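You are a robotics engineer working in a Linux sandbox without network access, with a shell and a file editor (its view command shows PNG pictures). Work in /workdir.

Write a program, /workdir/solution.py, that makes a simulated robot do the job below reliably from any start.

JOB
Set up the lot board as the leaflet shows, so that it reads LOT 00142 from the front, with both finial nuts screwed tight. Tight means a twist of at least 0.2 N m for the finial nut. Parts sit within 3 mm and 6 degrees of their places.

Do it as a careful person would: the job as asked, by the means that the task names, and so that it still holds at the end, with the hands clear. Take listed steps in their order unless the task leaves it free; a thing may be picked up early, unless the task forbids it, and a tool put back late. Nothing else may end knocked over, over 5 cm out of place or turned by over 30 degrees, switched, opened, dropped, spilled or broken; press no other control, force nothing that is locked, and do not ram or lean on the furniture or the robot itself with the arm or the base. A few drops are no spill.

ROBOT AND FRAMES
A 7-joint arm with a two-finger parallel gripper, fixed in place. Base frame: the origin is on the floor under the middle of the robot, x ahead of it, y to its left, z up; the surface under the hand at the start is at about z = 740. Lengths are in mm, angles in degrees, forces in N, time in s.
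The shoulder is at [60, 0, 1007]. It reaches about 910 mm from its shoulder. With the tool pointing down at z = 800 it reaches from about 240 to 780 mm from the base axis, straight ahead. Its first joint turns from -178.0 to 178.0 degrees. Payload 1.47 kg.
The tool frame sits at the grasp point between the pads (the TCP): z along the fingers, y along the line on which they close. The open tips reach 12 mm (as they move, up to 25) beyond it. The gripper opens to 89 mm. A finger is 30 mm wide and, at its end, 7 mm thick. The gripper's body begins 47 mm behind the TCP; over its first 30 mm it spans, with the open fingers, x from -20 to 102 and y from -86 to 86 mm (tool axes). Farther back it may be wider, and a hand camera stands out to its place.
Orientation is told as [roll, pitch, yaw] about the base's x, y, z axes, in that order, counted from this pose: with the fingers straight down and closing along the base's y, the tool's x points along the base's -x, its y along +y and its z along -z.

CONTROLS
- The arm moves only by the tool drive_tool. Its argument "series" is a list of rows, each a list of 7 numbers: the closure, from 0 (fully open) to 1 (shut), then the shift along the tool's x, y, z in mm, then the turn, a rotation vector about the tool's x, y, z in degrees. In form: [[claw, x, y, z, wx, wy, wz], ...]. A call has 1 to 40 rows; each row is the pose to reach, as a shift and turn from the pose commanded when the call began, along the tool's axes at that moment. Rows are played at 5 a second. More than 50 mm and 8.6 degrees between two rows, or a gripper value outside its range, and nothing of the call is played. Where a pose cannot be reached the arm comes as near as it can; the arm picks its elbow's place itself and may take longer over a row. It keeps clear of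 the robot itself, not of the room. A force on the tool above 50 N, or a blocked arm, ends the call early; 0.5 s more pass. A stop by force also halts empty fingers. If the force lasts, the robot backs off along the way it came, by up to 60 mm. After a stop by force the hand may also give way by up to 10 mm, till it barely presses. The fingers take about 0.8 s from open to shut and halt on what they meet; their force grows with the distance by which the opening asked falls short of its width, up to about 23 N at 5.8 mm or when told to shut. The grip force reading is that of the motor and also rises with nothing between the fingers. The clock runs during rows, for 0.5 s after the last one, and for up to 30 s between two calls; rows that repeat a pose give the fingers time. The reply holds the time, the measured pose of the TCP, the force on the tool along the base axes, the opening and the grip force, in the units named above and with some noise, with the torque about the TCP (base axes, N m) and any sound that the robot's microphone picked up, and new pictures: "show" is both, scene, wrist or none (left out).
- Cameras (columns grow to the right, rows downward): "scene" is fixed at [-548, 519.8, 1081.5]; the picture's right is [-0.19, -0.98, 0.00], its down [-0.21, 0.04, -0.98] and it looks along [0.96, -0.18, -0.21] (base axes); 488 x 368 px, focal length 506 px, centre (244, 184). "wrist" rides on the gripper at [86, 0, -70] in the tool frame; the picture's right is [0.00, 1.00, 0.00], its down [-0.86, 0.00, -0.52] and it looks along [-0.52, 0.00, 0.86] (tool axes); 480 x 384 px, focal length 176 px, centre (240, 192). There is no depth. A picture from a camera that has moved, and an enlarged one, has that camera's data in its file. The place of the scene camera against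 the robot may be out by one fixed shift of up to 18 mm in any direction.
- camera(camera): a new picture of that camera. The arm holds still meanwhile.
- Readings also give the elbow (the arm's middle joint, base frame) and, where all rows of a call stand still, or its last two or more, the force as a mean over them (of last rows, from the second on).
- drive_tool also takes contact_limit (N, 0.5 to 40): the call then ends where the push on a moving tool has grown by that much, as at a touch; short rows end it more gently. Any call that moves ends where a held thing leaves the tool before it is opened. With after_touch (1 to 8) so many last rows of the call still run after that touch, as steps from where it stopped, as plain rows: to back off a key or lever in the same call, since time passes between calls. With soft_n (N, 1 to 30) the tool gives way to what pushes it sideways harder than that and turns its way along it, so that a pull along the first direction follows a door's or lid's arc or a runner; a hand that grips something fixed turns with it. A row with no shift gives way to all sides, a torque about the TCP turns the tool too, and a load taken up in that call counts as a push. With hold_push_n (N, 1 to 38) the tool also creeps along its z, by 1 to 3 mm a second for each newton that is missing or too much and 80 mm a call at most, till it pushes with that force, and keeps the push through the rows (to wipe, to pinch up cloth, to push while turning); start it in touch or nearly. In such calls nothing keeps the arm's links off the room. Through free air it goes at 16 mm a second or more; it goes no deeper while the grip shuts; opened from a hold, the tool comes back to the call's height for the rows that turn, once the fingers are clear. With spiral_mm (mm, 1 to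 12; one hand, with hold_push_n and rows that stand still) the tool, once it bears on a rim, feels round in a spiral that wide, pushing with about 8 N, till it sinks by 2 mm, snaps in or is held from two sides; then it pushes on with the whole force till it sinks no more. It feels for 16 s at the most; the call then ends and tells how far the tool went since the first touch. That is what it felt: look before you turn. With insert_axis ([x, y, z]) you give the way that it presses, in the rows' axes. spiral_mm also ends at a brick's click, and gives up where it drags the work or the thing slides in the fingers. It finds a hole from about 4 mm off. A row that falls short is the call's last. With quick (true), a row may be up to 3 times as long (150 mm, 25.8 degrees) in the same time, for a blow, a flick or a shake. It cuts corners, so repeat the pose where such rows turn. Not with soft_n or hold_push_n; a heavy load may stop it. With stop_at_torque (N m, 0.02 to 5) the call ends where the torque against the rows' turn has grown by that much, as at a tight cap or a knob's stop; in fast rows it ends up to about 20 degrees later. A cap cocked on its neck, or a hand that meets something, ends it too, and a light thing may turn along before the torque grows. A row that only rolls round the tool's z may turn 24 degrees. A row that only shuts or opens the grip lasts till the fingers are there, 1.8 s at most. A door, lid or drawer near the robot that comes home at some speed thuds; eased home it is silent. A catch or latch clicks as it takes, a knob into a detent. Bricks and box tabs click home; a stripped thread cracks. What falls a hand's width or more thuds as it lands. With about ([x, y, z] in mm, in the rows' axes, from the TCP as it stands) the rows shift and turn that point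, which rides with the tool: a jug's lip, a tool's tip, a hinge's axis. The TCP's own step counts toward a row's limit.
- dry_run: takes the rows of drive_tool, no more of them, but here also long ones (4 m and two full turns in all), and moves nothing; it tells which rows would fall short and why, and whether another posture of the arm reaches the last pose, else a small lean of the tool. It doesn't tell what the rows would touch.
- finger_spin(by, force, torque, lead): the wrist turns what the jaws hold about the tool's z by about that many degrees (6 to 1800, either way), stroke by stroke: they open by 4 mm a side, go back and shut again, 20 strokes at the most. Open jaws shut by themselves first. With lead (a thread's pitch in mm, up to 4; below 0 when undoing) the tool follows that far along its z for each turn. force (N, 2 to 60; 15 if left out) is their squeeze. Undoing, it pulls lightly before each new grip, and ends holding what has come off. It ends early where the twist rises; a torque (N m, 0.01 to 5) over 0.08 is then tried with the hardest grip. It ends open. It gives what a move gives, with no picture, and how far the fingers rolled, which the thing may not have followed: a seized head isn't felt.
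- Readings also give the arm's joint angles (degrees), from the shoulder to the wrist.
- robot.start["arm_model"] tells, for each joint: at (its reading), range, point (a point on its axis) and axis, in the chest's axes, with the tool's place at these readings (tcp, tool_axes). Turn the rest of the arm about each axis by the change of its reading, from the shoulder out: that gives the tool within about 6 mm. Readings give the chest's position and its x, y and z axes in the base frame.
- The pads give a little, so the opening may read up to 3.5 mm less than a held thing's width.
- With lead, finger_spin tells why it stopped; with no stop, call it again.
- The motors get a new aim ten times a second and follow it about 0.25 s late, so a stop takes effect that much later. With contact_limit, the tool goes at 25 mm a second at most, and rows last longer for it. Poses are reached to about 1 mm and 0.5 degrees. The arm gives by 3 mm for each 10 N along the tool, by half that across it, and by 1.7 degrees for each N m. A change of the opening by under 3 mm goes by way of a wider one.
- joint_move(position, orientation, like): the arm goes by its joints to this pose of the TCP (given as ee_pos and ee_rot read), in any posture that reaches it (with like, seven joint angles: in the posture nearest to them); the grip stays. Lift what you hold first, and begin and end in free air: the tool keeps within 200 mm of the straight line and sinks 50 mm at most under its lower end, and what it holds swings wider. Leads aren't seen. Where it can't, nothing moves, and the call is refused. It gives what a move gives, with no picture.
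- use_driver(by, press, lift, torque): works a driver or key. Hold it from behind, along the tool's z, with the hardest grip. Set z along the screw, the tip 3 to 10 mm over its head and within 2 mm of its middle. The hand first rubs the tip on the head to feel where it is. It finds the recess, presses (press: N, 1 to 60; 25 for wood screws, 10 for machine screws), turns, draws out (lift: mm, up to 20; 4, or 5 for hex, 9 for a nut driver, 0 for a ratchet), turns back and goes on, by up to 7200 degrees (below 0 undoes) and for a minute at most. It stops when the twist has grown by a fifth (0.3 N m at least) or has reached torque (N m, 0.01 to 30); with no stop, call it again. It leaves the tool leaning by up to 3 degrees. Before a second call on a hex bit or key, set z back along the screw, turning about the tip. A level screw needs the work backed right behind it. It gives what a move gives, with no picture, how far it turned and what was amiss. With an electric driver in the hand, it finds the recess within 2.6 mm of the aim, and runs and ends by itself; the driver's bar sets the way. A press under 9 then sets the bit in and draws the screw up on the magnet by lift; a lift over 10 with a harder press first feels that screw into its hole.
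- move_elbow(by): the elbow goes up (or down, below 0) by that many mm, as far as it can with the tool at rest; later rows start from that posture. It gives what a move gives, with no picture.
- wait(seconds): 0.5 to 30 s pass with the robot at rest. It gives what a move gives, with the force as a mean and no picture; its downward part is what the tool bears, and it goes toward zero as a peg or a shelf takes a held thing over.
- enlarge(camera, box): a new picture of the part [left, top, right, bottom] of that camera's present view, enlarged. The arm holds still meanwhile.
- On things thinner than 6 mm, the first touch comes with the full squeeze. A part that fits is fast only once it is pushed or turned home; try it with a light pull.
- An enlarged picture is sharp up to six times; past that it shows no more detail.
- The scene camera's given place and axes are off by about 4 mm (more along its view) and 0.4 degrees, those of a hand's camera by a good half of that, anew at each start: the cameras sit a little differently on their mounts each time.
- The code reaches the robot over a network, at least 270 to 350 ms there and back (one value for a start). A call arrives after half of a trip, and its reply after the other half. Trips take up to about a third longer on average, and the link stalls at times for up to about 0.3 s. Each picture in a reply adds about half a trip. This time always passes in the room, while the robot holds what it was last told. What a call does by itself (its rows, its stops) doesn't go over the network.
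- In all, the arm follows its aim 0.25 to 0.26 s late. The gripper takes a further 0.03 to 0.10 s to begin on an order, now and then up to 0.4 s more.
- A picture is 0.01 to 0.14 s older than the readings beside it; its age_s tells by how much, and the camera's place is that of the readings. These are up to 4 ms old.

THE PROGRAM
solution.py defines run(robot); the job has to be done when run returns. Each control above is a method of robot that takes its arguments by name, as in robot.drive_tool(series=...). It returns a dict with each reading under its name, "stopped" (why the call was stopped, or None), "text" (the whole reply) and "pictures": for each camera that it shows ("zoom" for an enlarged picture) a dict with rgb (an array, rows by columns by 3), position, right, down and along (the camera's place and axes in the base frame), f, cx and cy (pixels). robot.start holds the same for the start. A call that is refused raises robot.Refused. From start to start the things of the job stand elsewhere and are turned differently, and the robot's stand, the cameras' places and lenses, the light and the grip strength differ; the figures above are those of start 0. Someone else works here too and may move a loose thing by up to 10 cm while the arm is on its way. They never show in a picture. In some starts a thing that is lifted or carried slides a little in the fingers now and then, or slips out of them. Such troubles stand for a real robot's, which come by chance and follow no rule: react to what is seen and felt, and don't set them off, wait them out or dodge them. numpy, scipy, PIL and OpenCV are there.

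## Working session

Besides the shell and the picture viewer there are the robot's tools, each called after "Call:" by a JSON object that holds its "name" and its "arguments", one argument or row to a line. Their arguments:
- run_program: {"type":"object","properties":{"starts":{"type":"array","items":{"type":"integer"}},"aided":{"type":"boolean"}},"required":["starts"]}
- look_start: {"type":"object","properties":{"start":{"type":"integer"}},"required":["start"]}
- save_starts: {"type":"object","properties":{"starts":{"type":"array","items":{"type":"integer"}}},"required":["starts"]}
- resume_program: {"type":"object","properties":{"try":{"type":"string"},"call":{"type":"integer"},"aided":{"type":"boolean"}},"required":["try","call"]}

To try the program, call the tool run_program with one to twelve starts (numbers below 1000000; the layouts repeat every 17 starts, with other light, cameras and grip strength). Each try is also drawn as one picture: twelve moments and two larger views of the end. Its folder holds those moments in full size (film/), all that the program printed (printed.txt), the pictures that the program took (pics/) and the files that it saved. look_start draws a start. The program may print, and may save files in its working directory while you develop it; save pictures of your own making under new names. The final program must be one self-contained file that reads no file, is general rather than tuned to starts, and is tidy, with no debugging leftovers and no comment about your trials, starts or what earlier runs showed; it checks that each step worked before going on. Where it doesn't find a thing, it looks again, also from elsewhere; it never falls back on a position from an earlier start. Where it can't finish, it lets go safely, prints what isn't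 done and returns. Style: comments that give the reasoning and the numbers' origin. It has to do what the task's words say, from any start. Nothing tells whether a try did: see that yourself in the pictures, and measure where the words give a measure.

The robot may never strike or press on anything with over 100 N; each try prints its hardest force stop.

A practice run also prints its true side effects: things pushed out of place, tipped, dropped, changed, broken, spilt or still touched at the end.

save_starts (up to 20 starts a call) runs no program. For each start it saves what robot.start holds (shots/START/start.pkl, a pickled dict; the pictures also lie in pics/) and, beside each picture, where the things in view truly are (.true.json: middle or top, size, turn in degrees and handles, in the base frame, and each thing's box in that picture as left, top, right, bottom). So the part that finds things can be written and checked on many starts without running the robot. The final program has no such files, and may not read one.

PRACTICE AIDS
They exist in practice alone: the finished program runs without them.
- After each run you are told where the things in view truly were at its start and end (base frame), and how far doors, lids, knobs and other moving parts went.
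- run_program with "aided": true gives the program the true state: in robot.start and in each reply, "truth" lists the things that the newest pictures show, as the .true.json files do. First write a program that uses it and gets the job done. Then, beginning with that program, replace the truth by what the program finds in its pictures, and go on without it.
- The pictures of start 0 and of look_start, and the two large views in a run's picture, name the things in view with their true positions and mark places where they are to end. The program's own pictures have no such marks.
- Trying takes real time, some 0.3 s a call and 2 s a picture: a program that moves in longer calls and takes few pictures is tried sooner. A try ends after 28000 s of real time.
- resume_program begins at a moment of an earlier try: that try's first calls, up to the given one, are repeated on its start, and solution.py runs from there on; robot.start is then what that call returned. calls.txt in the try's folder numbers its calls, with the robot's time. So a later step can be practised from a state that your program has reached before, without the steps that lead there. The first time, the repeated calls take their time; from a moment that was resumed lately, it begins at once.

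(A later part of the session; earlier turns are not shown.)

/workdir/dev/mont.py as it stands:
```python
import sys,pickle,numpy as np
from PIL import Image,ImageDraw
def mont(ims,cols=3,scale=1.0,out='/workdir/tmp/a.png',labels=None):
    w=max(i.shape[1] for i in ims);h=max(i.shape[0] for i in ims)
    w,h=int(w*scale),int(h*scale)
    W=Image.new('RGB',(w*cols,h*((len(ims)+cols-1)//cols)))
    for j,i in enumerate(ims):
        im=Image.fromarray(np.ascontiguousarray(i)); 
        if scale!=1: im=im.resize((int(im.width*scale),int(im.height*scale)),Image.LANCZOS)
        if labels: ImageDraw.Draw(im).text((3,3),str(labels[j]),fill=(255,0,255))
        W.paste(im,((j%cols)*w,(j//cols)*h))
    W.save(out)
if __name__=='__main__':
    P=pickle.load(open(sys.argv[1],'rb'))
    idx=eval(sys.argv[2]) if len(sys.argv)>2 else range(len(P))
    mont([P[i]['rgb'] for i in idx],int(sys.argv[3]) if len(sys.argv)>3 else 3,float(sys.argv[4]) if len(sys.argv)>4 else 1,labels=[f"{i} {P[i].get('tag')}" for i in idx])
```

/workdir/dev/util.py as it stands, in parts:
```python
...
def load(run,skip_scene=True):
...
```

```bash
cd /workdir && cat dev/p1_see.py | sed -n 1,330p
```

```text
"""Sets up the lot board: tiles 0 0 1 4 2, the header bar, then both finial nuts.

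Everything is found with the wrist camera: colour templates give a rough place, and
fitting a thing's edges gives the exact one. Lengths are in mm, angles in degrees.
A pose is a 4 x 4 matrix. A thing's own frame has its origin in the middle of its
foot, x along it (to the right as one reads it), z up, and its front towards -y.
"""
import cv2
import numpy as np
from scipy.optimize import least_squares
from scipy.spatial.transform import Rotation

# ---------------------------------------------------------------- the job's parts
NUMBER = "00142"
TABLE = 740.0                    # height of the table, as the task gives it

# Sizes measured on the parts.
TILE_W, TILE_T, TILE_H = 40.0, 6.0, 72.0
HOLDER_PITCH, HOLDER_FLOOR, HOLDER_TOP = 56.0, 6.0, 24.0
SLOT_PITCH, SLOT_FLOOR, SLOT_MOUTH = 50.0, 24.0, 72.0
STUD_X, POST_TOP, STUD_TOP = 142.0, 98.0, 139.0
BAR_L, BAR_T, BAR_H = 312.0, 22.0, 28.0
NUT_D, NUT_H = 26.0, 34.0
SHEET_W, SHEET_H, SHEET_LEAN = 420.0, 297.0, 27.0   # the leaflet: A3, leaning back

# The leaflet gives each digit a colour. These are the hues in the plane of
# log(red/green) and log(green/blue), seen from the table's colour. 0 is white.
TILE_HUES = {"1": 84, "2": 48, "4": 153, "7": -127, "9": -38}


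# ---------------------------------------------------------------- geometry
def pose(xyz=(0, 0, 0), yaw=0.0, pitch=0.0, roll=0.0):
    T = np.eye(4)
    T[:3, :3] = Rotation.from_euler("xyz", [roll, pitch, yaw], degrees=True).as_matrix()
    T[:3, 3] = xyz
    return T


def shift(x=0.0, y=0.0, z=0.0):
    return pose((x, y, z))


def nudge(six):
    """The pose made by three shifts and a rotation vector."""
    T = np.eye(4)
    T[:3, :3] = Rotation.from_rotvec(six[3:], degrees=True).as_matrix()
    T[:3, 3] = six[:3]
    return T


def six_of(T):
    return np.r_[T[:3, 3], Rotation.from_matrix(T[:3, :3]).as_rotvec(degrees=True)]


def inv(T):
    return np.linalg.inv(T)


def apply(T, points):
    return np.asarray(points, float) @ T[:3, :3].T + T[:3, 3]


def wrap(angle):
    return (angle + 180.0) % 360.0 - 180.0


def yaw_of(T):
    """Taken from the y axis, which stays level when a hand or a part leans."""
    return np.degrees(np.arctan2(-T[0, 1], T[1, 1]))


def gap(A, B):
    return np.linalg.norm(A[:3, 3] - B[:3, 3])


def lattice(xs, ys, zs):
    return np.stack(np.meshgrid(xs, ys, zs, indexing="ij"), -1).reshape(-1, 3).astype(float)


def box(x, y, z):
    """Low and high corner; a single number stands for the range from -n to n."""
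    return np.array([(-v, v) if np.isscalar(v) else sorted(v) for v in (x, y, z)], float).T


def hidden(points, boxes, eye):
    """Which points have one of the boxes between them and the eye."""
    ray = eye - points
    ray[np.abs(ray) < 1e-6] = 1e-6
    out = np.zeros(len(points), bool)
    for low, high in boxes:
        a, b = (low + 0.05 - points) / ray, (high - 0.05 - points) / ray
        enter, leave = np.minimum(a, b).max(1), np.maximum(a, b).min(1)
        out |= (leave > enter) & (leave > 0) & (enter < 1)
    return out


class Shape:
    """Boxes, upright rods (x, y, radius, z0, z1), level rings and balls (x, y, z, radius)."""

    def __init__(self, boxes=(), rods=(), rings=(), balls=(), covers=(), spacing=4.0):
        self.boxes, self.rods, self.rings, self.balls = [*boxes, *covers], rods, rings, balls
        self.points, self.tangents = [np.zeros((0, 3))], [np.zeros((0, 3))]
        for low, high in boxes:
            for axis in range(3):
                count = max(2, round((high[axis] - low[axis]) / spacing))
                along = low[axis] + (np.arange(count) + 0.5) / count * (high[axis] - low[axis])
                edge = lattice(*[along if k == axis else (low[k], high[k]) for k in range(3)])
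                self.points.append(edge)
                self.tangents.append(np.tile(np.eye(3)[axis], (len(edge), 1)))

    def outline(self, eye):
        """The points on edges that show from the eye, and each edge's direction."""
        points, tangents = list(self.points), list(self.tangents)
        turn = np.radians(np.arange(0, 360, 10))[:, None]
        ex, ey, ez = np.eye(3)
        circles = [(np.array([x, y, z]), r, ex, ey) for x, y, z, r in self.rings]
        for *centre, r in self.balls:
            view = eye - centre
            sine = r / np.linalg.norm(view)
            view = view * sine / r
            u = np.cross(view, ey) / np.linalg.norm(np.cross(view, ey))
            circles.append((centre + view * r * sine, r * np.sqrt(1 - sine ** 2), u, np.cross(view, u)))
        for centre, r, u, v in circles:
            points.append(centre + r * (np.cos(turn) * u + np.sin(turn) * v))
            tangents.append(np.cos(turn) * v - np.sin(turn) * u)
        for x, y, r, z0, z1 in self.rods:
            side = np.cross(eye - (x, y, 0), ez)
            for sign in (-1, 1):
                points.append(lattice([x], [y], np.linspace(z0, z1, 10))
                              + sign * r * side / max(np.linalg.norm(side), 1e-6))
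                tangents.append(np.tile(ez, (10, 1)))
        points, tangents = np.vstack(points), np.vstack(tangents)
        seen = ~hidden(points, self.boxes, eye)
        ray = (eye - points) / np.linalg.norm(eye - points, axis=1, keepdims=True)
        for *centre, r in self.balls:
            ahead = ((centre - points) * ray).sum(1)
            miss = np.linalg.norm(centre - points - ahead[:, None] * ray, axis=1)
            seen &= (ahead < 0) | (miss > r - 0.1)
        for x, y, r, z0, z1 in self.rods:
            probe = points + ray
            seen &= ((np.hypot(probe[:, 0] - x, probe[:, 1] - y) > r - 0.05)
                     | (probe[:, 2] > z1) | (probe[:, 2] < z0 - 2))
        return points[seen], tangents[seen]


def tile_box(x=0.0, z=0.0):
    return box((x - TILE_W / 2, x + TILE_W / 2), TILE_T / 2, (z, z + TILE_H))


def slot_x(slot):
    return (slot - 2) * SLOT_PITCH


def frame_shape(tiles=0, bar=False):
    """The frame with its first tiles in, and with the header bar on.

    The sizes are those at which its rounded edges show. Tiles and bar have play, so
    they only hide what is behind them.
    """
    boxes = [box(164.7, 47.7, (0, 13.6)), box(154.8, 18.2, (13.6, 25.7)), box(131, (3.5, 8.5), (25.7, 67))]
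    for x in (-STUD_X, STUD_X):
        boxes.append(box((x - 10.7, x + 10.7), 10.4, (25.7, 97)))
    for x in slot_x(np.arange(6) - 0.5):        # the brass strips flare forward at the top
        boxes.append(box((x - 8.1, x + 8.1), (-7, -3.3), (25.7, 65)))
        boxes.append(box((x - 8.1, x + 8.1), (-8.9, -5.2), (69, 70)))
    covers = [tile_box(slot_x(slot), SLOT_FLOOR) for slot in range(tiles)]
    if bar:
        covers.append(box(BAR_L / 2 + 1, BAR_T / 2 + 1, (POST_TOP - 1, POST_TOP + BAR_H)))
    return Shape(boxes, covers=covers)


def holder_length(places):
    return places * HOLDER_PITCH + 8


def holder_shape(places, tile_xs=()):
    half = holder_length(places) / 2
    boxes = [box(half, 25, (0, HOLDER_FLOOR))]
    boxes += [box(half, (side * 3.5, side * 16), (HOLDER_FLOOR, HOLDER_TOP)) for side in (-1, 1)]
    return Shape(boxes + [tile_box(x, HOLDER_FLOOR) for x in tile_xs])


TILE = Shape([tile_box()], spacing=1.5)
BAR = Shape([box(BAR_L / 2, BAR_T / 2, (0, BAR_H))],
            rings=[(x, 0, BAR_H, 5) for x in (-STUD_X, STUD_X)])
NUT = Shape(rods=[(0, 0, 12.8, 2, 14)], rings=[(0, 0, 1.4, 12.5), (0, 0, 16.2, 12.5)],
            balls=[(0, 0, 23.3, 11.3)])
STUD = Shape(rods=[(0, 0, 3.9, -10, -2)], rings=[(0, 0, 0, 2.9)])       # from its chamfered top


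def tip_reach(opening):
    """How far the fingertips lie beyond the TCP: 24.5 mm when near shut, 12 when open."""
    return np.interp(opening, [30, 50, 70, 89], [24.5, 23, 19, 12])


def hand_boxes(opening):
    """Fingers, knuckles and palm in the tool frame, as far as the camera sees them."""
    tip, half = tip_reach(opening), opening / 2
    boxes = [box(40, 75, (-120, -47))]
    for side in (-1, 1):
        boxes.append(box(17, (side * (half - 0.5), side * (half + 11)), (-50, tip + 1.5)))
        boxes.append(box(22, (side * (half + 1), side * (half + 24)), (-50, tip - 28)))
        boxes.append(box(22, (side * 12, side * (half + 55)), (-60, tip - 52)))
    return boxes


# ---------------------------------------------------------------- pictures
def ramp(value, zero, one):
    return np.clip((value - zero) / (one - zero), 0, 1)


# How much a colour (brightness, red over green, green over blue, each as a logarithm
# and less the table's) looks like a material. Each ramp lies between the values
# measured on that material and on the one most like it.
MATERIALS = {
    "table": lambda l, a, b: ramp(np.hypot(a, b), 0.09, 0.05),
    "dark wood": lambda l, a, b: (ramp(a, 0.05, 0.11) * ramp(b, 0.2, 0.13) * ramp(b, -0.2, -0.13)),
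    "light wood": lambda l, a, b: (ramp(a, 0.07, 0.12) * ramp(b, 0.11, 0.18) * ramp(b, 0.45, 0.35)),
    "brass": lambda l, a, b: ramp(b, 0.28, 0.42) * ramp(a, -0.1, 0.0) * ramp(a, 0.38, 0.28),
    "paper": lambda l, a, b: (ramp(b, -0.02, -0.06) * ramp(l, -0.45, -0.25)
                              * ramp(np.hypot(a, b), 0.3, 0.22) * ramp(a, 0.06, 0.02)),
}


def tile_colour(digit):
    if digit == "0":
        return MATERIALS["paper"]

    def likeness(l, a, b):
        off = np.abs(wrap(np.degrees(np.arctan2(b, a)) - TILE_HUES[digit]))
        least = 0.34 if digit in "12" else 0.22     # the woods share these two hues, but paler
        return ramp(off, 19, 12) * ramp(np.hypot(a, b), least - 0.05, least + 0.05)
    return likeness


MATERIALS.update({digit: tile_colour(digit) for digit in ["0", *TILE_HUES]})


class Optics:
    """What is learnt about this camera: its error on the mount and the table's tint in it."""

    def __init__(self):
        self.mount = np.zeros(6)
        self.tint = None


class View:
    """One wrist picture, with the hand's pose and opening at that time."""

    def __init__(self, picture, tool, opening, optics):
        self.tool, self.optics = tool, optics
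        self.f, self.centre = picture["f"], np.array([picture["cx"], picture["cy"]])
        self.given = np.eye(4)
        self.given[:3] = np.column_stack([picture[k] for k in ("right", "down", "along", "position")])
        logs = np.log(cv2.GaussianBlur(picture["rgb"].astype(np.float32), (0, 0), 0.7) + 8)
        self.colour = np.dstack([logs.mean(2), logs[..., 0] - logs[..., 1], logs[..., 1] - logs[..., 2]])
        self.size = np.array(self.colour.shape[1::-1])
        self.screens = [(tool, hand_boxes(opening))]        # poses and boxes that block the view

    def camera(self, mount=None):
        return self.given @ nudge(self.optics.mount if mount is None else mount)

    def eye(self):
        return self.camera()[:3, 3]

    def project(self, points, mount=None):
        """Pixels and depths."""
        local = apply(inv(self.camera(mount)), points)
        return self.centre + self.f * local[:, :2] / np.maximum(local[:, 2:], 1.0), local[:, 2]

    def shows(self, points, margin=2):
        """Which points lie in the picture and not behind the hand."""
        pixels, depth = self.project(points)
        seen = (depth > 20) & (pixels > margin).all(1) & (pixels < self.size - margin).all(1)
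        for T, boxes in self.screens:
            seen[seen] = ~hidden(apply(inv(T), points[seen]), boxes, apply(inv(T), self.eye()))
        return seen

    def sample(self, pixels):
        """Colours at a 2-D array of pixel positions (a pixel's middle is at .5)."""
        pixels = (pixels - 0.5).astype(np.float32)
        return cv2.remap(self.colour, pixels[..., 0], pixels[..., 1], cv2.INTER_LINEAR,
                         borderMode=cv2.BORDER_REPLICATE)

    def colours(self, points):
        """Colours at these points less the table's, whose brightness varies by picture."""
        thin = self.colour[::4, ::4].reshape(-1, 3)
        table = np.linalg.norm(thin[:, 1:] - self.optics.tint[1:], axis=1) < 0.04
        level = np.median(thin[table, 0]) if table.mean() > 0.03 else self.optics.tint[0]
        pixels = self.project(points)[0]
        padded = np.resize(pixels, (len(pixels) // 1000 + 1, 1000, 2))   # remap wants a sheet
        return self.sample(padded).reshape(-1, 3)[:len(pixels)] - [level, *self.optics.tint[1:]]


def table_tint(colours):
    """The commonest tan among these colours; floor, walls and paper are all greyer."""
    tan = colours[(colours[:, 2] > 0.08) & (colours[:, 2] < 0.45) & (colours[:, 0] > 4.2)]
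    if len(tan) < 20:
        return np.median(colours, 0)
    tint = np.percentile(tan, [50, 70], axis=0)[[0, 0, 1], [0, 1, 2]]
    for _ in range(6):
        distance = np.linalg.norm(tan[:, 1:] - tint[1:], axis=1)
        tint = np.median(tan[distance <= max(0.035, distance.min())], 0)
    return tint


def likeness(views, points, *materials):
    """For each material how much each point looks like it, over the views; NaN if unseen."""
    total, count = np.zeros((len(materials), len(points))), np.zeros(len(points))
    for view in views:
        seen = view.shows(points)
        if seen.any():
            colours = view.colours(points[seen]).T
            total[:, seen] += [MATERIALS[name](*colours) for name in materials]
            count += seen
    return total / np.where(count > 0, count, np.nan)


def share(views, points, material):
    """The share of the points seen that look like the material; 0 if few are seen."""
    values = likeness(views, points, material)[0]
    return np.nanmean(values) if np.isfinite(values).mean() > 0.25 else 0.0


# ---------------------------------------------------------------- exact places: edges
def find_edges(view, shape, T, reach):
    """For each outline point in view, the nearest clear edge within reach (mm) across it."""
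    points, tangents = shape.outline(apply(inv(T), view.eye()))
    world = apply(T, points)
    pixels, depth = view.project(world)
```

```bash
cd /workdir && cat dev/p1_see.py | sed -n 330,640p
```

```text
    pixels, depth = view.project(world)
    along = view.project(apply(T, points + tangents))[0] - pixels
    length = np.linalg.norm(along, axis=1)
    keep = view.shows(world, margin=4) & (length * depth / view.f > 0.25)    # not seen end on
    if not keep.any():
        return None
    points, pixels, scale = points[keep], pixels[keep], depth[keep] / view.f
    along = along[keep] / length[keep, None]
    across = along[:, ::-1] * [-1, 1]
    radius = np.clip(reach / scale, 2, 40)[:, None]
    steps = np.arange(-np.ceil(radius.max()) - 1.5, np.ceil(radius.max()) + 1.6, 0.5)
    line = pixels[:, None] + across[:, None] * steps[:, None]
    profile = np.mean([view.sample(line + k * along[:, None]) for k in (-1.5, 0, 1.5)], 0)
    # Shadows change only the brightness, so a change of colour counts for more.
    slope = np.linalg.norm((profile[:, 2:] - profile[:, :-2]) * [1, 2, 2], axis=2)
    before, here, after = slope[:, :-2], slope[:, 1:-1], slope[:, 2:]
    steps = steps[2:-2]
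    peak = (here >= before) & (here > after) & (here > 0.035) & (np.abs(steps) <= radius)
    score = peak * np.minimum(here, 0.25) * np.exp(-(steps / radius) ** 2)
    pick = np.arange(len(score)), score.argmax(1)
    bend = np.minimum(before[pick] - 2 * here[pick] + after[pick], -1e-6)
    offset = steps[pick[1]] + 0.25 * (before[pick] - after[pick]) / bend
    return dict(view=view, points=points, found=score[pick] > 0, across=across, scale=scale,
                target=pixels + across * offset[:, None])


ON_TABLE, UPRIGHT, SLIDING, IN_FINGERS = (0, 1, 5), (0, 1), (2,), (0, 1, 2, 4)     # free parts of a nudge


def fit(views, shape, T, free=ON_TABLE, reaches=(5, 3, 2, 1), calibrate=False):
    """Moves the pose until the shape's edges lie on the pictures' edges.

    Returns the pose and its support: the share of the outline that has an edge right on
    it. As a long thing fits its own long edges anywhere, each free shift gets its own share
    and their geometric mean counts. With calibrate, the camera's error on its mount is solved for as well.
    """
    optics, free = views[0].optics, list(free)
    for reach in reaches:
        matches = [m for m in (find_edges(view, shape, T, reach) for view in views) if m]
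        if sum(m["found"].sum() for m in matches) < 8:
            return T, 0.0
        found = np.concatenate([m["found"] for m in matches])

        def unpack(x):
            step = np.zeros(6)
            step[free] = x[:len(free)]
            return T @ nudge(step), optics.mount + (x[len(free):] if calibrate else 0)

        def misses(moved, mount=None):
            return np.concatenate([((m["view"].project(apply(moved, m["points"]), mount)[0] - m["target"])
                                    * m["across"]).sum(1) * m["scale"] for m in matches])

        def costs(x):
            # Weak pulls keep what the pictures don't fix; the mount is good to
            # some 3 mm and 0.3 degrees.
            moved, mount = unpack(x)
            return np.r_[misses(moved, mount)[found], 0.05 * x, mount * [0.1, 0.1, 0.1, 1, 1, 1] * calibrate]

        T, optics.mount = unpack(least_squares(costs, np.zeros(len(free) + 6 * calibrate), loss="cauchy",
                                               f_scale=reach / 4, max_nfev=15).x)
    left = misses(T)
    close = found & (np.abs(left) < np.maximum(0.6, 0.8 * np.concatenate([m["scale"] for m in matches])))
    weights = [(misses(T @ shift(*np.eye(3)[k])) - left) ** 2 + 1e-9 for k in free if k < 3]
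    shares = [np.average(close, weights=w) for w in weights]
    return T, np.prod(shares) ** (1 / len(shares))


def fit_near(views, shape, T, free, reaches, xs=(0,), ys=(0,), zs=(0,)):
    """The best fit from several starts, since parallel edges can catch a single one."""
    return max((fit(views, shape, T @ shift(*start), free, reaches) for start in lattice(xs, ys, zs)),
               key=lambda result: result[1])


# ---------------------------------------------------------------- rough places: colour
CELL = 3.0      # mm; a quarter of the narrowest band that a template tests


class Plan:
    """A square of the table as seen from above."""

    def __init__(self, views, middle, half):
        self.views = views
        self.axis = np.arange(-half, half + 1, CELL)
        self.cells = lattice(middle[0] + self.axis, middle[1] + self.axis, [TABLE])
        self.taken = np.zeros(len(self.cells), bool)

    def maps(self, height, *materials):
        values = np.nan_to_num(likeness(self.views, self.cells + [0, 0, height], *materials))
        values[:, self.taken] = 0
        return values.reshape(len(materials), len(self.axis), -1).astype(np.float32)

    def take(self, T, x, y):
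        """Leaves a rectangle that is already explained out of later searches."""
        low, high = box(x, y, 1e3)
        local = apply(inv(T), self.cells)
        self.taken |= ((local > low) & (local < high)).all(1)

    def match(self, terms, size, yaws, count=3):
        """The best few places as (score, pose).

        A term is (map, region, weight): the map's mean over the region, which is a
        test of a thing's own x and y.
        """
        ticks = np.arange(-np.ceil(size / CELL), np.ceil(size / CELL) + 1) * CELL
        cells = lattice(ticks, ticks, [0])
        best = np.full(terms[0][0].shape, -np.inf)
        best_yaw = np.zeros_like(best)
        for yaw in yaws:
            x, y, _ = apply(pose(yaw=-yaw), cells).T
            score = 0
            for values, region, weight in terms:
                kernel = region(x, y).reshape(len(ticks), -1).astype(np.float32)
                score = score + weight * cv2.filter2D(values, -1, kernel / kernel.sum(),
                                                      borderType=cv2.BORDER_CONSTANT)
            best_yaw[score > best] = yaw
            best = np.maximum(best, score)
        best, found = best.ravel(), []
        for _ in range(count):
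            k = best.argmax()
            found.append((best[k], pose(self.cells[k], best_yaw.flat[k])))
            best[np.linalg.norm(self.cells - self.cells[k], axis=1) < max(25, size / 5)] = -np.inf
        return found

    def match_slab(self, values, length, width, count=3):
        """An oblong of one material with none of it at its sides or ends.

        The bands start 9 mm out, as side faces show there when seen at a slant.
        """
        a, b = length / 2, width / 2
        terms = [(values, lambda x, y: (abs(x) < a) & (abs(y) < b), 1.0),
                 (values, lambda x, y: (abs(x) < a) & (abs(abs(y) - b - 15) < 6), -0.7),
                 (values, lambda x, y: (abs(abs(x) - a - 12) < 9) & (abs(y) < b), -0.3)]
        return self.match(terms, np.hypot(a + 22, b + 22), np.arange(0, 180, 2.5), count)


ROUGH = (9, 6, 4, 3, 2)     # edge reaches from a template's place, which is good to some 8 mm
ABOUT_TURN = pose(yaw=180)


def best_fit(views, shape, candidates, least_score, free=ON_TABLE):
    """Of the template matches, the one whose edges fit best; None if none does."""
    fits = [(*fit(views, shape, T, free, ROUGH), score) for score, T in candidates
            if score > least_score]
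    fits = [(support + score, T) for T, support, score in fits if support > 0.3]
    return max(fits, key=lambda pair: pair[0])[1] if fits else None


def find_frame(plan, shape):
    """The frame's pose. Its front is the side that has the brass strips."""
    T = best_fit(plan.views, shape, plan.match_slab(plan.maps(10, "dark wood")[0], 330, 96), 0.45)
    if T is None:
        return None
    return max((fit(plan.views, shape, T @ turn, reaches=(3, 2))[0] for turn in (np.eye(4), ABOUT_TURN)),
               key=lambda T: front_brass(plan.views, T))


def front_brass(views, T):
    tops = lattice(np.add.outer(slot_x(np.arange(6) - 0.5), [-4, 0, 4]).ravel(), [-7], [SLOT_MOUTH])
    return share(views, apply(T, tops), "brass")


def find_leaflet(plan):
    """The pose of the sheet's lower edge, where paper meets table over 420 mm."""
    paper, table = plan.maps(0, "paper", "table")
    half = SHEET_W / 2
    terms = [(paper, lambda x, y: (abs(x) < half) & (abs(y - 9) < 9), 1.0),
             (paper, lambda x, y: (abs(x) < half) & (abs(y + 9) < 9), -1.0),
             (paper, lambda x, y: (abs(abs(x) - half - 20) < 15) & (abs(y - 9) < 9), -0.5),
             (plan.maps(0, "dark wood")[0], lambda x, y: (abs(x) < half) & (abs(y - 80) < 40), 1.0)]
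    score, T = plan.match(terms, half + 40, np.arange(0, 360, 3), 1)[0]
    return T if score > 0.45 else None


def find_walls(plan, things):
    """Poses of the walls at the table's ends, with y pointing into the wall.

    The table's near edge gives its direction. An end is the first line across the table,
    beyond the things on it, at which the colour changes; a wall is grey beyond it.
    """
    table = likeness(plan.views, plan.cells, "table")[0].reshape(len(plan.axis), -1)
    slope = np.nan_to_num(np.stack(np.gradient(table), -1)).reshape(-1, 2)
    edge = np.linalg.norm(slope, axis=1) > 0.1

    def straightness(yaw):
        inward = pose(yaw=yaw)[:2, 1]
        votes, at = np.histogram(plan.cells[edge, :2] @ inward, np.arange(0, 450, 2 * CELL),
                                 weights=slope[edge] @ inward)
        return votes.max(), yaw, at[votes.argmax()]

    _, yaw, near = max(straightness(yaw) for yaw in np.arange(0, 360, 0.5))
    walls = []
    for side in (-1, 1):
        last = max(side * apply(pose(yaw=-yaw), things)[:, 0])
        strip = lattice(side * (last + np.arange(0, 400, 2)), near + np.arange(20, 400, 5), [TABLE])
        strip = apply(pose(yaw=yaw), strip)
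        colours = np.full((len(strip), 3), np.nan)
        for view in sorted(plan.views, key=lambda view: view.shows(strip).sum()):
            colours[view.shows(strip)] = view.colours(strip)[view.shows(strip)]
        colours = colours.reshape(200, -1, 3)
        steps = colours[4:] - colours[:-4]
        rows = np.flatnonzero(np.isfinite(steps[..., 0]).sum(1) > 12)
        change = np.linalg.norm(np.nanmedian(steps[rows], 1), axis=1)
        for row in rows[change > 0.1][:1]:      # bare table gives 0.04 at most, an end 0.18 or more
            if np.hypot(*np.nanmedian(colours[row + 4:row + 30], (0, 1))[1:]) < 0.16:
                walls.append(pose(yaw=yaw) @ pose((side * (last + 2 * row + 8), near, 0), -90 * side))
    return walls


def find_bar(plan):
    """The header bar's pose, which end is which not yet known."""
    wood = plan.maps(BAR_H / 2, "dark wood")[0]
    return best_fit(plan.views, BAR, plan.match_slab(wood, BAR_L, BAR_T), 0.4)


def find_nuts(plan):
    """Brass dots with table around them, which the frame's and the leaflet's brass lacks."""
    brass, table = plan.maps(NUT_H / 2, "brass", "table")
    terms = [(brass, lambda x, y: np.hypot(x, y) < 11, 1.0),
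             (table, lambda x, y: abs(np.hypot(x, y) - 27) < 5, 0.6),
             (brass, lambda x, y: abs(np.hypot(x, y) - 27) < 5, -1.0)]
    return [T for score, T in plan.match(terms, 33, [0], 2) if score > 1.15]      # full marks: 1.6


def read_tiles(views, T, places):
    """The tiles that stand in a holder, as (digit, x), told by the colour of their tops."""
    half = holder_length(places) / 2
    xs = np.arange(-half - 10, half + 11)
    digits = ["0", *TILE_HUES]
    tops = apply(T, lattice(xs, [0], [HOLDER_FLOOR + TILE_H - 1.5]))
    values = likeness(views, tops, *digits)
    inside, beside = np.ones(41), np.r_[np.ones(6), np.zeros(41), np.ones(6)]
    seen = np.maximum(np.convolve(np.isfinite(values[0]), inside, "same"), 25)   # part may be hidden
    scores = np.array([np.convolve(row, inside, "same") / seen - np.convolve(row, beside, "same") / 60
                       for row in np.nan_to_num(values)]) * (np.abs(xs) < half - 20)
    tiles = []
    while scores.max() > 0.45:
        row, k = np.unravel_index(scores.argmax(), scores.shape)
        tiles.append((digits[row], xs[k]))
        scores[:, np.abs(xs - xs[k]) < TILE_W] = 0
    return sorted(tiles, key=lambda tile: tile[1])


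def fit_holder(views, T, places, tile_xs=None):
    """A holder's pose, support and tiles. Its many parallel edges call for several starts."""
    if tile_xs is None:
        tile_xs = (np.arange(places) - (places - 1) / 2) * HOLDER_PITCH
    starts = [T @ pose((0, y, 0), yaw) for y in (-7, 0, 7) for yaw in (-2, 2)]
    T, support = max((fit(views, holder_shape(places, tile_xs), start, reaches=(6, 4, 2))
                      for start in starts), key=lambda result: result[1])
    return T, support, read_tiles(views, T, places)


def find_holders(plan, count=2):
    """The holders as (pose, places, tiles); the set has one for three tiles and one for four."""
    holders = []
    for _ in range(count):
        wood = plan.maps(HOLDER_TOP / 2, "light wood", *TILE_HUES)
        wood = np.minimum(wood[0] + 0.5 * wood[1:].sum(0), 1)       # tiles hide part of the wood
        # The short template also fits inside the long holder, so length earns a bonus.
        score, T, places = max(((*plan.match_slab(wood, holder_length(places), 44, 1)[0], places)
                                for places in (3, 4)), key=lambda c: c[0] + 0.04 * c[2])
        if score > 0.35:
            T, _, tiles = fit_holder(plan.views, T, places)
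            plan.take(T, holder_length(places) / 2 + 10, 35)
            holders.append((T, places, tiles))
    return holders


def face_brightness(view, T, xs, y, zs):
    """Brightness over the face of a thing that the view sees, and whether that is its front."""
    front = apply(inv(T), view.eye())[1] < 0
    points = apply(T, lattice(xs, [-y if front else y], zs))
    return view.colours(points)[view.shows(points), 0], front


def tile_facing(view, T):
    """The tile's pose, turned if need be so that its digit is on the front; None if unclear."""
    light, front = face_brightness(view, T, np.arange(-15, 16), TILE_T / 2, np.arange(26, 60))
    if len(light) < 500:
        return None
    ink = np.mean(light < np.percentile(light, 80) - 0.5)       # a digit inks a sixth or so
    note('ink', round(ink, 3), front)
    if 0.02 < ink < 0.05:
        return None
    return T if (ink >= 0.05) == front else T @ ABOUT_TURN


def bar_facing(view, T):
    """The bar's pose, turned so that the pale LOT plate is on its front; None if unclear."""
    zs = np.arange(8, 21)
    middle, front = face_brightness(view, T, np.arange(-32, 33), BAR_T / 2, zs)
    flanks, _ = face_brightness(view, T, np.r_[-75:-50, 50:75], BAR_T / 2, zs)
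    if len(middle) < 400 or len(flanks) < 200:
        return None
    paler = np.percentile(middle, 70) - np.percentile(flanks, 70)
    note('paler', round(paler, 3), front)
    if 0.2 < paler < 0.35:
        return None
    return T if (paler >= 0.35) == front else T @ ABOUT_TURN


LOG = []


def note(*a):
    LOG.append(' '.join(str(np.round(np.asarray(x, float), 2).tolist() if isinstance(x, (np.ndarray, float, np.floating)) else x) for x in a))


def tell(T):
    return np.r_[T[:3, 3], yaw_of(T)]
```

```bash
cd /workdir && grep -A22 -m1 SHORT runs/016_start48/log.txt | cut -c1-500; tail -22 runs/016_start48/calls.txt | cut -c1-260; cat dev/rep.py
```

```text
SHORT time_s: 477.5
ee_pos: [340.5, 519.8, 950.2]
ee_rot: [-0.3, 23.9, -139.9]
wrist_force: [-0.2, 0.9, -0.8]
ft_torque: [0.0, -0.05, 0.01]
gripper_width: 88.6
finger_force: 0.1
joint angles: [175.3, -48.3, -92.0, 109.7, -72.8, 64.2, 66.6]
elbow: [286.3, 36.1, 1201.5]
out of reach, approached as far as the arm can: row 21 (row 21: joint 1 at its end (1 is at the shoulder); short by 12.0 mm and 8.0 degrees)
joints allow a turn about the tool's z of: [110.0, -240.0]
chest position: [0.1, 0.0, 1007.0]
chest axes: [[1.0, 0.0, 0.0], [0.0, 1.0, 0.0], [0.0, 0.0, 1.0]] [277.81, 576.24, 949.96, 150.01] 586.9
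TROUBLE the arm fell short of a pose [340.5, 519.8, 950.2, -139.78] 477.5
SHORT time_s: 478.7
ee_pos: [340.9, 519.3, 950.9]
ee_rot: [-0.2, 23.9, -140.6]
wrist_force: [-0.1, -0.8, 0.0]
ft_torque: [0.04, -0.01, 0.04]
gripper_width: 88.6
finger_force: 0.0
joint angles: [175.4, -47.9, -92.2, 109.5, -72.6, 64.4, 67.2]
elbow: [283.2, 30.7, 1199.8]
239 452.3 s enlarge
240 452.8 s enlarge
241 453.3 s enlarge
242 454.9 s drive_tool
243 457.1 s drive_tool
244 458.1 s drive_tool
245 459.1 s drive_tool
246 464.9 s drive_tool
247 466.8 s drive_tool
248 468.4 s drive_tool
249 468.7 s enlarge
250 471.1 s drive_tool
251 472.4 s drive_tool
252 477.5 s drive_tool
253 478.7 s drive_tool
254 480.3 s drive_tool
255 481.6 s drive_tool
256 482.9 s drive_tool
257 486.5 s drive_tool
258 486.8 s enlarge
259 488.4 s drive_tool
260 488.7 s enlarge
import sys,glob,re,os
run=sys.argv[1]; pat=sys.argv[2] if len(sys.argv)>2 else '.'
for d in sorted(glob.glob(f'/workdir/runs/{run}*')):
    print('==',d.split('/')[-1])
    L=(open(d+'/log.txt').read().split('\n') if os.path.exists(d+'/log.txt') else [])+open(d+'/printed.txt').read().split('\n')
    for l in L:
        if re.search(pat,l): print(l.replace(', ',',').replace('.0,',',').replace('.0]',']')[:200])
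```

```bash
cd /workdir && python3 dev/rep.py 016 'last look|TROUB|spin|seated|spiral|eased|==' | awk '/==/{print; next} {printf "%s |", $0} /spin.*twist|TROUB/{print ""}' | sed 's/stopped: the twist at the wrist rose to the torque asked for/TW/g; s/  */ /g' | cut -c1-700
```

```text
== 016_start43
 last look 1.0 [-0.6,-0.17] [0.6,-0.16] | seated 0.08 0.67 | last look 1.0 [0.05,-0.27] [-0.05,-0.27] | seated -0.22 1.0 | last look 1.0 [-0.32,-0.21] [-0.32,0.21] | seated -0.35 0.83 | last look 0.77 [0.1,-0.38] [-0.1,-0.38] | seated -1.37 1.0 | last look 1.0 [0.21,0.31] [0.21,-0.31] | seated 10.47 1.0 | last look 0.69 [0.76,0.5] [0.66,-0.5] | seated 8.31 0.84 | last look 0.0 [-0,0] [0,0] |TROUBLE the finial nut has moved [246.8,440.9,807.2,-45] 456.4 |
 last look 0.97 [-0.51,-0.11] [0.51,-0.11] | spin [] [349.5,506.2,898.4,78.9] | spin [] [349,506.9,895.8,78.69] | spin ['TW'] [350,506.3,894.6,173.41] |
 seated -0.16 0.91 | last look 0.99 [-0.2,0.33] [0.2,0.33] | spiral 6.82 [0.2,0.5,0.2] stopped in row 3: it sank and bears again,or is held from two sides; the commanded pose is now the measured one | eased 6.82 [0.4,-0.4,-0.3] | spin [] [565.1,322.1,896.7,57.6] | spin [] [565.6,321.9,893.9,123.7] | spin ['TW'] [565.4,322.3,893.9,-178.2] |
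 seated -1.43 1.0 |== 016_start45
 last look 0.85 [1.06,0.23] [-1.06,0.23] | seated 0.86 0.75 | last look 0.99 [0.46,0.35] [-0.46,0.35] | seated 0.72 1.0 | last look 0.99 [-0.42,-0.11] [-0.42,0.11] | seated 0.54 1.0 | last look 1.0 [0.26,0.02] [-0.26,0.02] | seated 1.31 1.0 | last look 0.99 [-0.21,0.06] [-0.21,-0.06] | seated 0.37 0.91 | last look 0.74 [-0.15,-0.65] [-0.13,0.65] | seated 0.73 0.65 | last look 0.99 [0.4,0.42] [-0.4,0.42] | spin [] [280.6,571.5,893.9,-89.5] | spin ['TW'] [280.7,571.7,891.1,-71.4] |
 seated 4.55 0.98 | last look 0.99 [0.4,0.3] [-0.4,0.3] | spin [] [458.9,352.8,896.9,28.99] | spin [] [458.7,352.3,895.5,28.39] | spin ['TW'] [458.9,352.4,895.8,-178.9] |
 seated 1.83 0.95 |== 016_start46
 last look 1.0 [0.13,0.37] [0.13,-0.37] | seated 0.27 1.0 | last look 0.95 [-0.12,-0.39] [0.12,-0.39] | seated 0.04 1.0 | last look 1.0 [0.45,0.1] [0.45,-0.1] | seated -1.29 0.83 | last look 0.77 [0.18,-0.13] [-0.18,-0.13] | seated -0.05 1.0 | last look 1.0 [-0.14,0.18] [-0.14,-0.18] | seated -0.46 0.83 | last look 0.81 [0.16,0.23] [0.14,-0.23] | seated 1.28 0.73 | last look 1.0 [-0.28,-0.64] [0.28,-0.64] | spin [] [301,448.4,897.7,88.4] | spin [] [301.2,448.4,894.7,87.8] | spin ['TW'] [300.6,448.5,893.6,-179.3] |
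 seated 0.37 0.82 | last look 0.95 [-1.32,-0.02] [1.32,-0.02] | spin [] [514,260.2,897.3,47.8] | spin [] [514.3,261.1,893.9,47.3] | spin ['TW'] [513.6,260.3,893.4,160.8] |
 seated -2.28 0.99 |== 016_start48
 last look 1.0 [-1.18,-0.34] [1.18,-0.35] | seated -0.89 0.65 | last look 1.0 [-0.23,0.21] [0.23,0.21] | seated -0.66 1.0 | last look 0.95 [0.15,0.03] [-0.15,0.03] | seated -0.39 1.0 | last look 1.0 [0.18,0.13] [-0.18,0.13] | seated -0.57 1.0 | last look 1.0 [0.34,-0.27] [0.35,0.27] | seated 3.34 0.82 | last look 0.86 [-1.05,0.12] [0.91,0.12] |TROUBLE the header bar doesn't go over the studs [398.7,444.6,957.8,-51.9] 435.1 |
TROUBLE the header bar doesn't go over the studs [399.2,445,955.6,-51.7] 450.3 |
 seated 1.41 0.78 |TROUBLE the arm fell short of a pose [340.5,519.8,950.2,-139.78] 477.5 |
TROUBLE the arm fell short of a pose [340.9,519.3,950.9,-140.52] 478.7 |
TROUBLE the arm fell short of a pose [341,519.2,951.8,-141.49] 480.3 |
TROUBLE the arm fell short of a pose [342,518.5,952.9,-142.29] 481.6 |
TROUBLE the arm fell short of a pose [342,518.6,953,-142.79] 482.9 |
== 016_start49
 last look 1.0 [-0.53,-0.38] [0.53,-0.38] | seated 8.87 0.75 | last look 1.0 [-0.44,-0.39] [0.43,-0.39] | seated -0.75 1.0 | last look 0.99 [-0.58,-0.24] [-0.58,0.24] | seated 0.25 1.0 | last look 0.77 [0.01,-0.3] [-0.01,-0.3] | seated -0.04 1.0 | last look 1.0 [-0.7,0.06] [-0.7,-0.05] | seated -0.08 0.83 | last look 0.0 [-0,-1.83] [-0,1.83] |TROUBLE the header bar has moved [337.7,197.2,814.9,117.9] 382.9 |
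 last look 0.77 [0.49,0.61] [0.43,-0.61] | seated 3.05 0.6 | last look 0.99 [-0.61,-0.32] [0.6,-0.32] | spiral 7.4 [1.3,4.3,-1] stopped in row 3: it sank and bears again,or is held from two sides; the commanded pose is now the measured one | eased 7.3 [2.2,3.8,-1.1] | spin [] [324.3,407.2,897.4,83.59] | spin [] [323.9,407.8,894.4,82.98] | spin ['TW'] [324.5,407.6,894.2,155.7] |
 seated 0.55 0.92 | last look 0.97 [0.27,0.16] [-0.27,0.17] | spiral 7.1 [0,-0.5,-0.3] stopped in row 3: it sank and bears again,or is held from two sides; the commanded pose is now the measured one | eased 7.1 [-0.1,-1.8,0.9] | spin [] [555.6,243.2,897.1,43.5] | spin [] [555.8,242.8,894,43.4] | spin ['TW'] [555.3,243.1,894.5,-175.2] |
 seated -1.11 1.0 |== 016_start54
 last look 0.95 [0.28,0.48] [0.26,-0.48] | seated 0.44 1.0 | last look 1.0 [-0.05,-0.6] [0.05,-0.6] | seated -0.38 1.0 | last look 0.99 [-0.45,0.03] [-0.44,-0.03] | seated -0.79 1.0 | last look 1.0 [0.15,-0.6] [-0.15,-0.6] | seated -1.59 1.0 | last look 0.89 [-0.9,0.08] [-0.9,-0.08] | seated 10.85 0.91 | last look 0.77 [0.34,0.54] [0.29,-0.54] | seated 1.35 0.88 | last look 1.0 [0.1,-0.52] [-0.1,-0.52] | spiral 6.91 [0,0.5,-0.6] stopped in row 3: it sank and bears again,or is held from two sides; the commanded pose is now the measured one | eased 6.91 [0.2,0.5,-0.1] | spin [] [248.8,468.6,898.1,98.79] | spin [] [249,469.8,895.9,99.19] | spin ['TW'] [248.9,468.5,894.6,5.8] |
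 seated -1.61 0.85 | last look 0.97 [-0.13,-0.07] [0.13,-0.07] | spin [] [463,282.9,897.6,68.1] | spin [] [462.5,282.5,893.9,57.49] | spin ['TW'] [462.6,282.9,893.5,168.4] |
 seated -1.33 0.99 |
```

```bash
cd /workdir && cat dev/util.py | head -70; python3 - <<'E'
import pickle,numpy as np
D=pickle.load(open('runs/016_start48/dump.pkl','rb'))
for k,d in enumerate(D):
    if d['truth']:
        s=[(t['name'][:10],np.round(t['centre'],1).tolist(),t['yaw']) for t in d['truth'] if 'frame' in t['name'] or 'header' in t['name']]
        if k>len(D)-28: print(k,d['load'],s)
E
```

```text
import glob,json,os,pickle,numpy as np
from PIL import Image
from mont import mont
def load(run,skip_scene=True):
    out=[]
    d=(glob.glob(f'/workdir/runs/{run}') or glob.glob(f'/workdir/runs/{run}*'))[0]
    for f in sorted(glob.glob(d+'/pics/*.png'),key=lambda f:int(os.path.basename(f).split('_')[0])):
        if skip_scene and 'scene' in f: continue
        c=json.load(open(f[:-4]+'.json'))
        for k in ('position','right','down','along'): c[k]=np.array(c[k],float)
        c['rgb']=np.array(Image.open(f).convert('RGB')); c['tag']=os.path.basename(f)[:-4]
        out.append(c)
    return out
import cv2
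from scipy.spatial.transform import Rotation as Rot
def Rz(a): return Rot.from_euler('z',a,degrees=True).as_matrix()
def proj(c,P):
    d=np.asarray(P,float)-c['position']; z=d@c['along']
    return np.stack([c['cx']+c['f']*(d@c['right'])/z,c['cy']+c['f']*(d@c['down'])/z],-1)
def ortho(c,o,ax,ay,xr,yr,s,grid=10):
    xs=np.arange(xr[0],xr[1],1/s); ys=np.arange(yr[1],yr[0],-1/s)
    P=o+xs[None,:,None]*ax+ys[:,None,None]*ay
    uv=proj(c,P).astype(np.float32)-0.5
    im=cv2.remap(c['rgb'],uv[...,0],uv[...,1],cv2.INTER_CUBIC)
    im=(255*(im/255.)**0.7).astype(np.uint8)
    for x in range(int(np.ceil(xr[0]/grid))*grid,int(xr[1]),grid):
        u=int((x-xr[0])*s); im[::6,u]=(0,255,255); cv2.putText(im,str(x),(u+1,10),0,0.35,(0,255,0))
    for y in range(int(np.ceil(yr[0]/grid))*grid,int(yr[1]),grid):
        v=min(int((yr[1]-y)*s),im.shape[0]-1); im[v,::6]=(0,255,255); cv2.putText(im,str(y),(1,v-1),0,0.35,(0,255,0))
    return im
def truth(start):
    T={}
    for c in ('scene','wrist'):
        for t in json.load(open(f'/workdir/shots/{start%17}/pics/000_{c}.true.json'))['things']:
            T[(t['name'],tuple(t['centre']))]=t
    out={}
    for t in T.values(): out.setdefault(t['name'].replace('number ','').replace(' tile','').replace('lot board ','').replace('finial ','').replace(' bar',''),[]).append((np.array(t['centre']),t['yaw']))
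    return out
SURV=[(s,f'008_start{s}/') for s in (0,1,2)]+[(s,f'009_start{s}/') for s in (20,21,22,23,24,25,26,27,28,30,32,33)]
def views_of(S,pics,optics=None,opening=89):
    optics=optics or S.Optics()
    MOUNT=np.eye(4); MOUNT[:3]=np.c_[[0,1,0],[-.8563,0,-.5166],[-.5166,0,.8563],[86,0,-70]]
    V=[]
    for c in pics:
        v=S.View(c,np.eye(4),opening,optics); v=S.View(c,v.given@np.linalg.inv(MOUNT),opening,optics); v.rgb=c['rgb']; V.append(v)
    return V
def draw(S,v,items):
    im=(255*(v.rgb/255.)**.8).astype(np.uint8)
    for shape,T in items:
        P,_=shape.outline(S.apply(S.inv(T),v.eye())); W=S.apply(T,P); W=W[v.shows(W)]
        for u,w in v.project(W)[0]: im[int(w),int(u)]=(0,255,255); im[int(w)-1,int(u)]=(0,0,255)
    return im
def run_views(S,run):
    """all zoom views of a run with the dumped tool poses"""
    d=glob.glob(f'/workdir/runs/{run}*')[0]
    D=pickle.load(open(glob.glob(d+'/**/dump.pkl',recursive=True)[0],'rb'))
    P=[c for c in load(os.path.basename(d)) if 'zoom' in c['tag']]
    o=S.Optics(); o.mount=D[-1]['mount'].copy(); o.tint=D[-1]['tint']
    V=[]
    for c,e in zip(P,D):
        v=S.View(c,e['tool'],e['opening'],o); v.rgb=c['rgb']; v.tag=c['tag']; v.e=e; V.append(v)
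    return V
def recal(S,run):
    V=run_views(S,run); s=int(run.split('start')[1].strip('/')); T=truth(s); F=S.pose((*T['frame'][0][0][:2],740),T['frame'][0][1])
    n=[i for i,v in enumerate(V) if abs(v.tool[2,3]-1170)>3 and abs(v.tool[2,3]-1200)>3][0]
    V[0].optics.mount=np.zeros(6)
    F,sup=S.fit(V[n:n+8],S.frame_shape(),F,reaches=(6,5,4,3,2,1.5,1),calibrate=True)
    return V,F,T,n+8
46 None [('lot board ', [408.0, 433.0, 809.0], -52.0), ('header bar', [347.0, 322.0, 754.0], 129.0)]
47 None [('lot board ', [408.0, 433.0, 809.0], -52.0), ('header bar', [347.0, 322.0, 754.0], 129.0)]
48 None [('lot board ', [408.0, 433.0, 809.0], -52.0), ('header bar', [347.0, 322.0, 754.0], 129.0)]
49 None [('lot board ', [408.0, 433.0, 809.0], -52.0), ('header bar', [347.0, 322.0, 754.0], 129.0)]
50 None [('lot board ', [408.0, 433.0, 809.0], -52.0), ('header bar', [347.0, 322.0, 754.0], 129.0)]
51 None [('lot board ', [408.0, 433.0, 809.0], -52.0), ('header bar', [347.0, 322.0, 754.0], 129.0)]
52 None [('lot board ', [408.0, 433.0, 809.0], -52.0), ('header bar', [347.0, 322.0, 754.0], 129.0)]
53 None [('lot board ', [408.0, 433.0, 809.0], -52.0), ('header bar', [347.0, 322.0, 754.0], 129.0)]
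54 None [('lot board ', [408.0, 433.0, 809.0], -52.0), ('header bar', [347.0, 322.0, 754.0], 129.0)]
55 None [('lot board ', [408.0, 433.0, 809.0], -52.0), ('header bar', [347.0, 322.0, 754.0], 129.0)]
56 None [('lot board ', [408.0, 433.0, 809.0], -52.0), ('header bar', [347.0, 322.0, 754.0], 129.0)]
57 None [('lot board ', [408.0, 433.0, 809.0], -52.0), ('header bar', [347.0, 322.0, 754.0], 129.0)]
58 header bar [('lot board ', [408.0, 433.0, 809.0], -52.0), ('header bar', [370.0, 408.0, 931.0], -52.0)]
59 header bar [('lot board ', [408.0, 433.0, 809.0], -52.0), ('header bar', [370.0, 408.0, 931.0], -52.0)]
60 header bar [('lot board ', [408.0, 433.0, 809.0], -52.0), ('header bar', [370.0, 408.0, 931.0], -52.0)]
61 header bar [('lot board ', [408.0, 433.0, 809.0], -52.0), ('header bar', [370.0, 408.0, 931.0], -52.0)]
62 header bar [('lot board ', [408.0, 433.0, 809.0], -52.0), ('header bar', [370.0, 406.0, 932.0], -52.0)]
63 header bar [('lot board ', [408.0, 433.0, 809.0], -52.0), ('header bar', [370.0, 406.0, 932.0], -52.0)]
64 header bar [('lot board ', [408.0, 433.0, 809.0], -52.0), ('header bar', [370.0, 406.0, 932.0], -52.0)]
65 header bar [('lot board ', [408.0, 433.0, 809.0], -52.0), ('header bar', [370.0, 406.0, 932.0], -52.0)]
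66 header bar [('lot board ', [408.0, 433.0, 809.0], -52.0), ('header bar', [371.0, 407.0, 931.0], -52.0)]
67 header bar [('lot board ', [408.0, 433.0, 809.0], -52.0), ('header bar', [371.0, 407.0, 931.0], -52.0)]
68 header bar [('lot board ', [408.0, 433.0, 809.0], -52.0), ('header bar', [371.0, 407.0, 931.0], -52.0)]
69 header bar [('lot board ', [408.0, 433.0, 809.0], -52.0), ('header bar', [371.0, 407.0, 931.0], -52.0)]
70 None [('lot board ', [408.0, 433.0, 809.0], -52.0), ('header bar', [407.0, 433.0, 852.0], -52.0)]
71 None [('lot board ', [408.0, 433.0, 809.0], -52.0), ('header bar', [407.0, 433.0, 852.0], -52.0)]
72 None [('lot board ', [408.0, 433.0, 809.0], -52.0), ('header bar', [407.0, 433.0, 852.0], -52.0)]
```

```bash
cd /workdir && python3 dev/rep.py 016_start43 'measure fin|TROUB|found|survey'; python3 dev/rep.py 016_start49 'measure head|TROUB|found|survey'; python3 - <<'E'
import pickle,numpy as np,glob
for r in sorted(glob.glob('runs/01[2-6]_start*')):
    try: D=pickle.load(open(r+'/dump.pkl','rb'))
    except Exception as e: continue
    last={}
    out=[]
    for k,d in enumerate(D):
        for t in d['truth'] or []:
            c=np.array(t['centre']); n=t['name']
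            if c[2]>790 and 'frame' not in n and 'leaflet' not in n: continue
            L=last.setdefault(n,[])
            if not any(np.linalg.norm(c-p)<5 for p in L):
                if k>8 and L: out.append((k,n,c.tolist(),[p.tolist() for p in L]))
                L.append(c)
    print(r[5:],out)
E
```

```text
== 016_start43
survey 4 frame [462.22,420.52,740,-40.52] bar [344.44,271.85,740,141.39] nuts [493.48,116.06,740,-0] [247.48,446.06,740,-0] leaflet [562.48,503.06,740,-45]
  measure finial nut [246.32,442.36,740,-45] 0.96 0.98 [1.8,-3.44,0] true [0.03,-0.49,0,-161]
TROUBLE the finial nut has moved [246.8,440.9,807.2,-45] 456.4
found again finial nut
  measure finial nut [198.59,474.5,740,30] 1.0 1.0 [1.3,1.72,0] true [-0.26,0.73,0,128]
  measure finial nut [489.39,113.71,740,-165] 0.92 1.0 [4.56,1.21,0] true [0.56,0.59,0,-134]
== 016_start49
survey 4 frame [442.85,328.82,740,-36] bar [335.76,212.07,740,118.15] nuts [139.45,324.62,740,-0] [448.45,30.62,740,-0] leaflet [574.45,405.62,740,-57]
  measure header bar [334.28,210.19,740,117.91] 0.75 1.0 [-0.96,2.19,-0.25] true [-0.92,0.81,0,-179.91]
  measure header bar [335.06,209.2,740,-62.01] 0.65 1.0 [1.24,0.22,0.08] true [-0.32,-1.03,0,0.01]
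TROUBLE the header bar has moved [337.7,197.2,814.9,117.9] 382.9
found again header bar
  measure header bar [292.47,260.05,740,117.61] 0.85 1.0 [-0.33,0.06,-0.18] true [-0.71,0.9,0,-179.61]
  measure header bar [292.76,259.64,740,-62.36] 0.82 1.0 [0.49,0.07,0.04] true [0.22,-0.97,0,0.36]
012_start36 []
012_start37 [(55, 'header bar', [275.0, 279.0, 783.0], [[276.0, 279.0, 754.0]]), (65, 'finial nut', [110.0, 414.0, 786.0], [[111.0, 414.0, 757.0], [470.0, 90.0, 757.0]])]
012_start38 []
012_start39 []
012_start40 []
012_start41 [(55, 'header bar', [207.0, 403.0, 784.0], [[207.0, 403.0, 754.0]]), (65, 'finial nut', [-1.0, 465.0, 788.0], [[-1.0, 466.0, 757.0], [337.0, 221.0, 757.0]])]
013_start42 [(56, 'header bar', [383.0, -62.0, 785.0], [[383.0, -63.0, 754.0]])]
013_start43 []
013_start44 []
013_start45 [(65, 'header bar', [282.0, 365.0, 784.0], [[283.0, 366.0, 754.0]])]
013_start46 [(56, 'header bar', [388.0, 216.0, 783.0], [[387.0, 216.0, 754.0]]), (66, 'finial nut', [155.0, 457.0, 787.0], [[156.0, 458.0, 757.0], [587.0, 102.0, 757.0]])]
013_start47 []
013_start48 []
013_start50 []
013_start51 []
013_start52 [(54, 'header bar', [390.0, 121.0, 783.0], [[390.0, 121.0, 754.0]]), (64, 'finial nut', [448.0, 187.0, 787.0], [[148.0, 450.0, 757.0], [447.0, 188.0, 757.0]]), (71, 'finial nut', [148.0, 449.0, 787.0], [[148.0, 450.0, 757.0], [447.0, 188.0, 757.0], [448.0, 187.0, 787.0]])]
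013_start53 []
016_start43 [(65, 'finial nut', [198.0, 475.0, 757.0], [[246.0, 442.0, 757.0], [489.0, 113.0, 757.0]])]
016_start45 []
016_start46 []
016_start48 []
016_start49 [(56, 'header bar', [292.0, 259.0, 754.0], [[334.0, 209.0, 754.0]])]
016_start54 []
```

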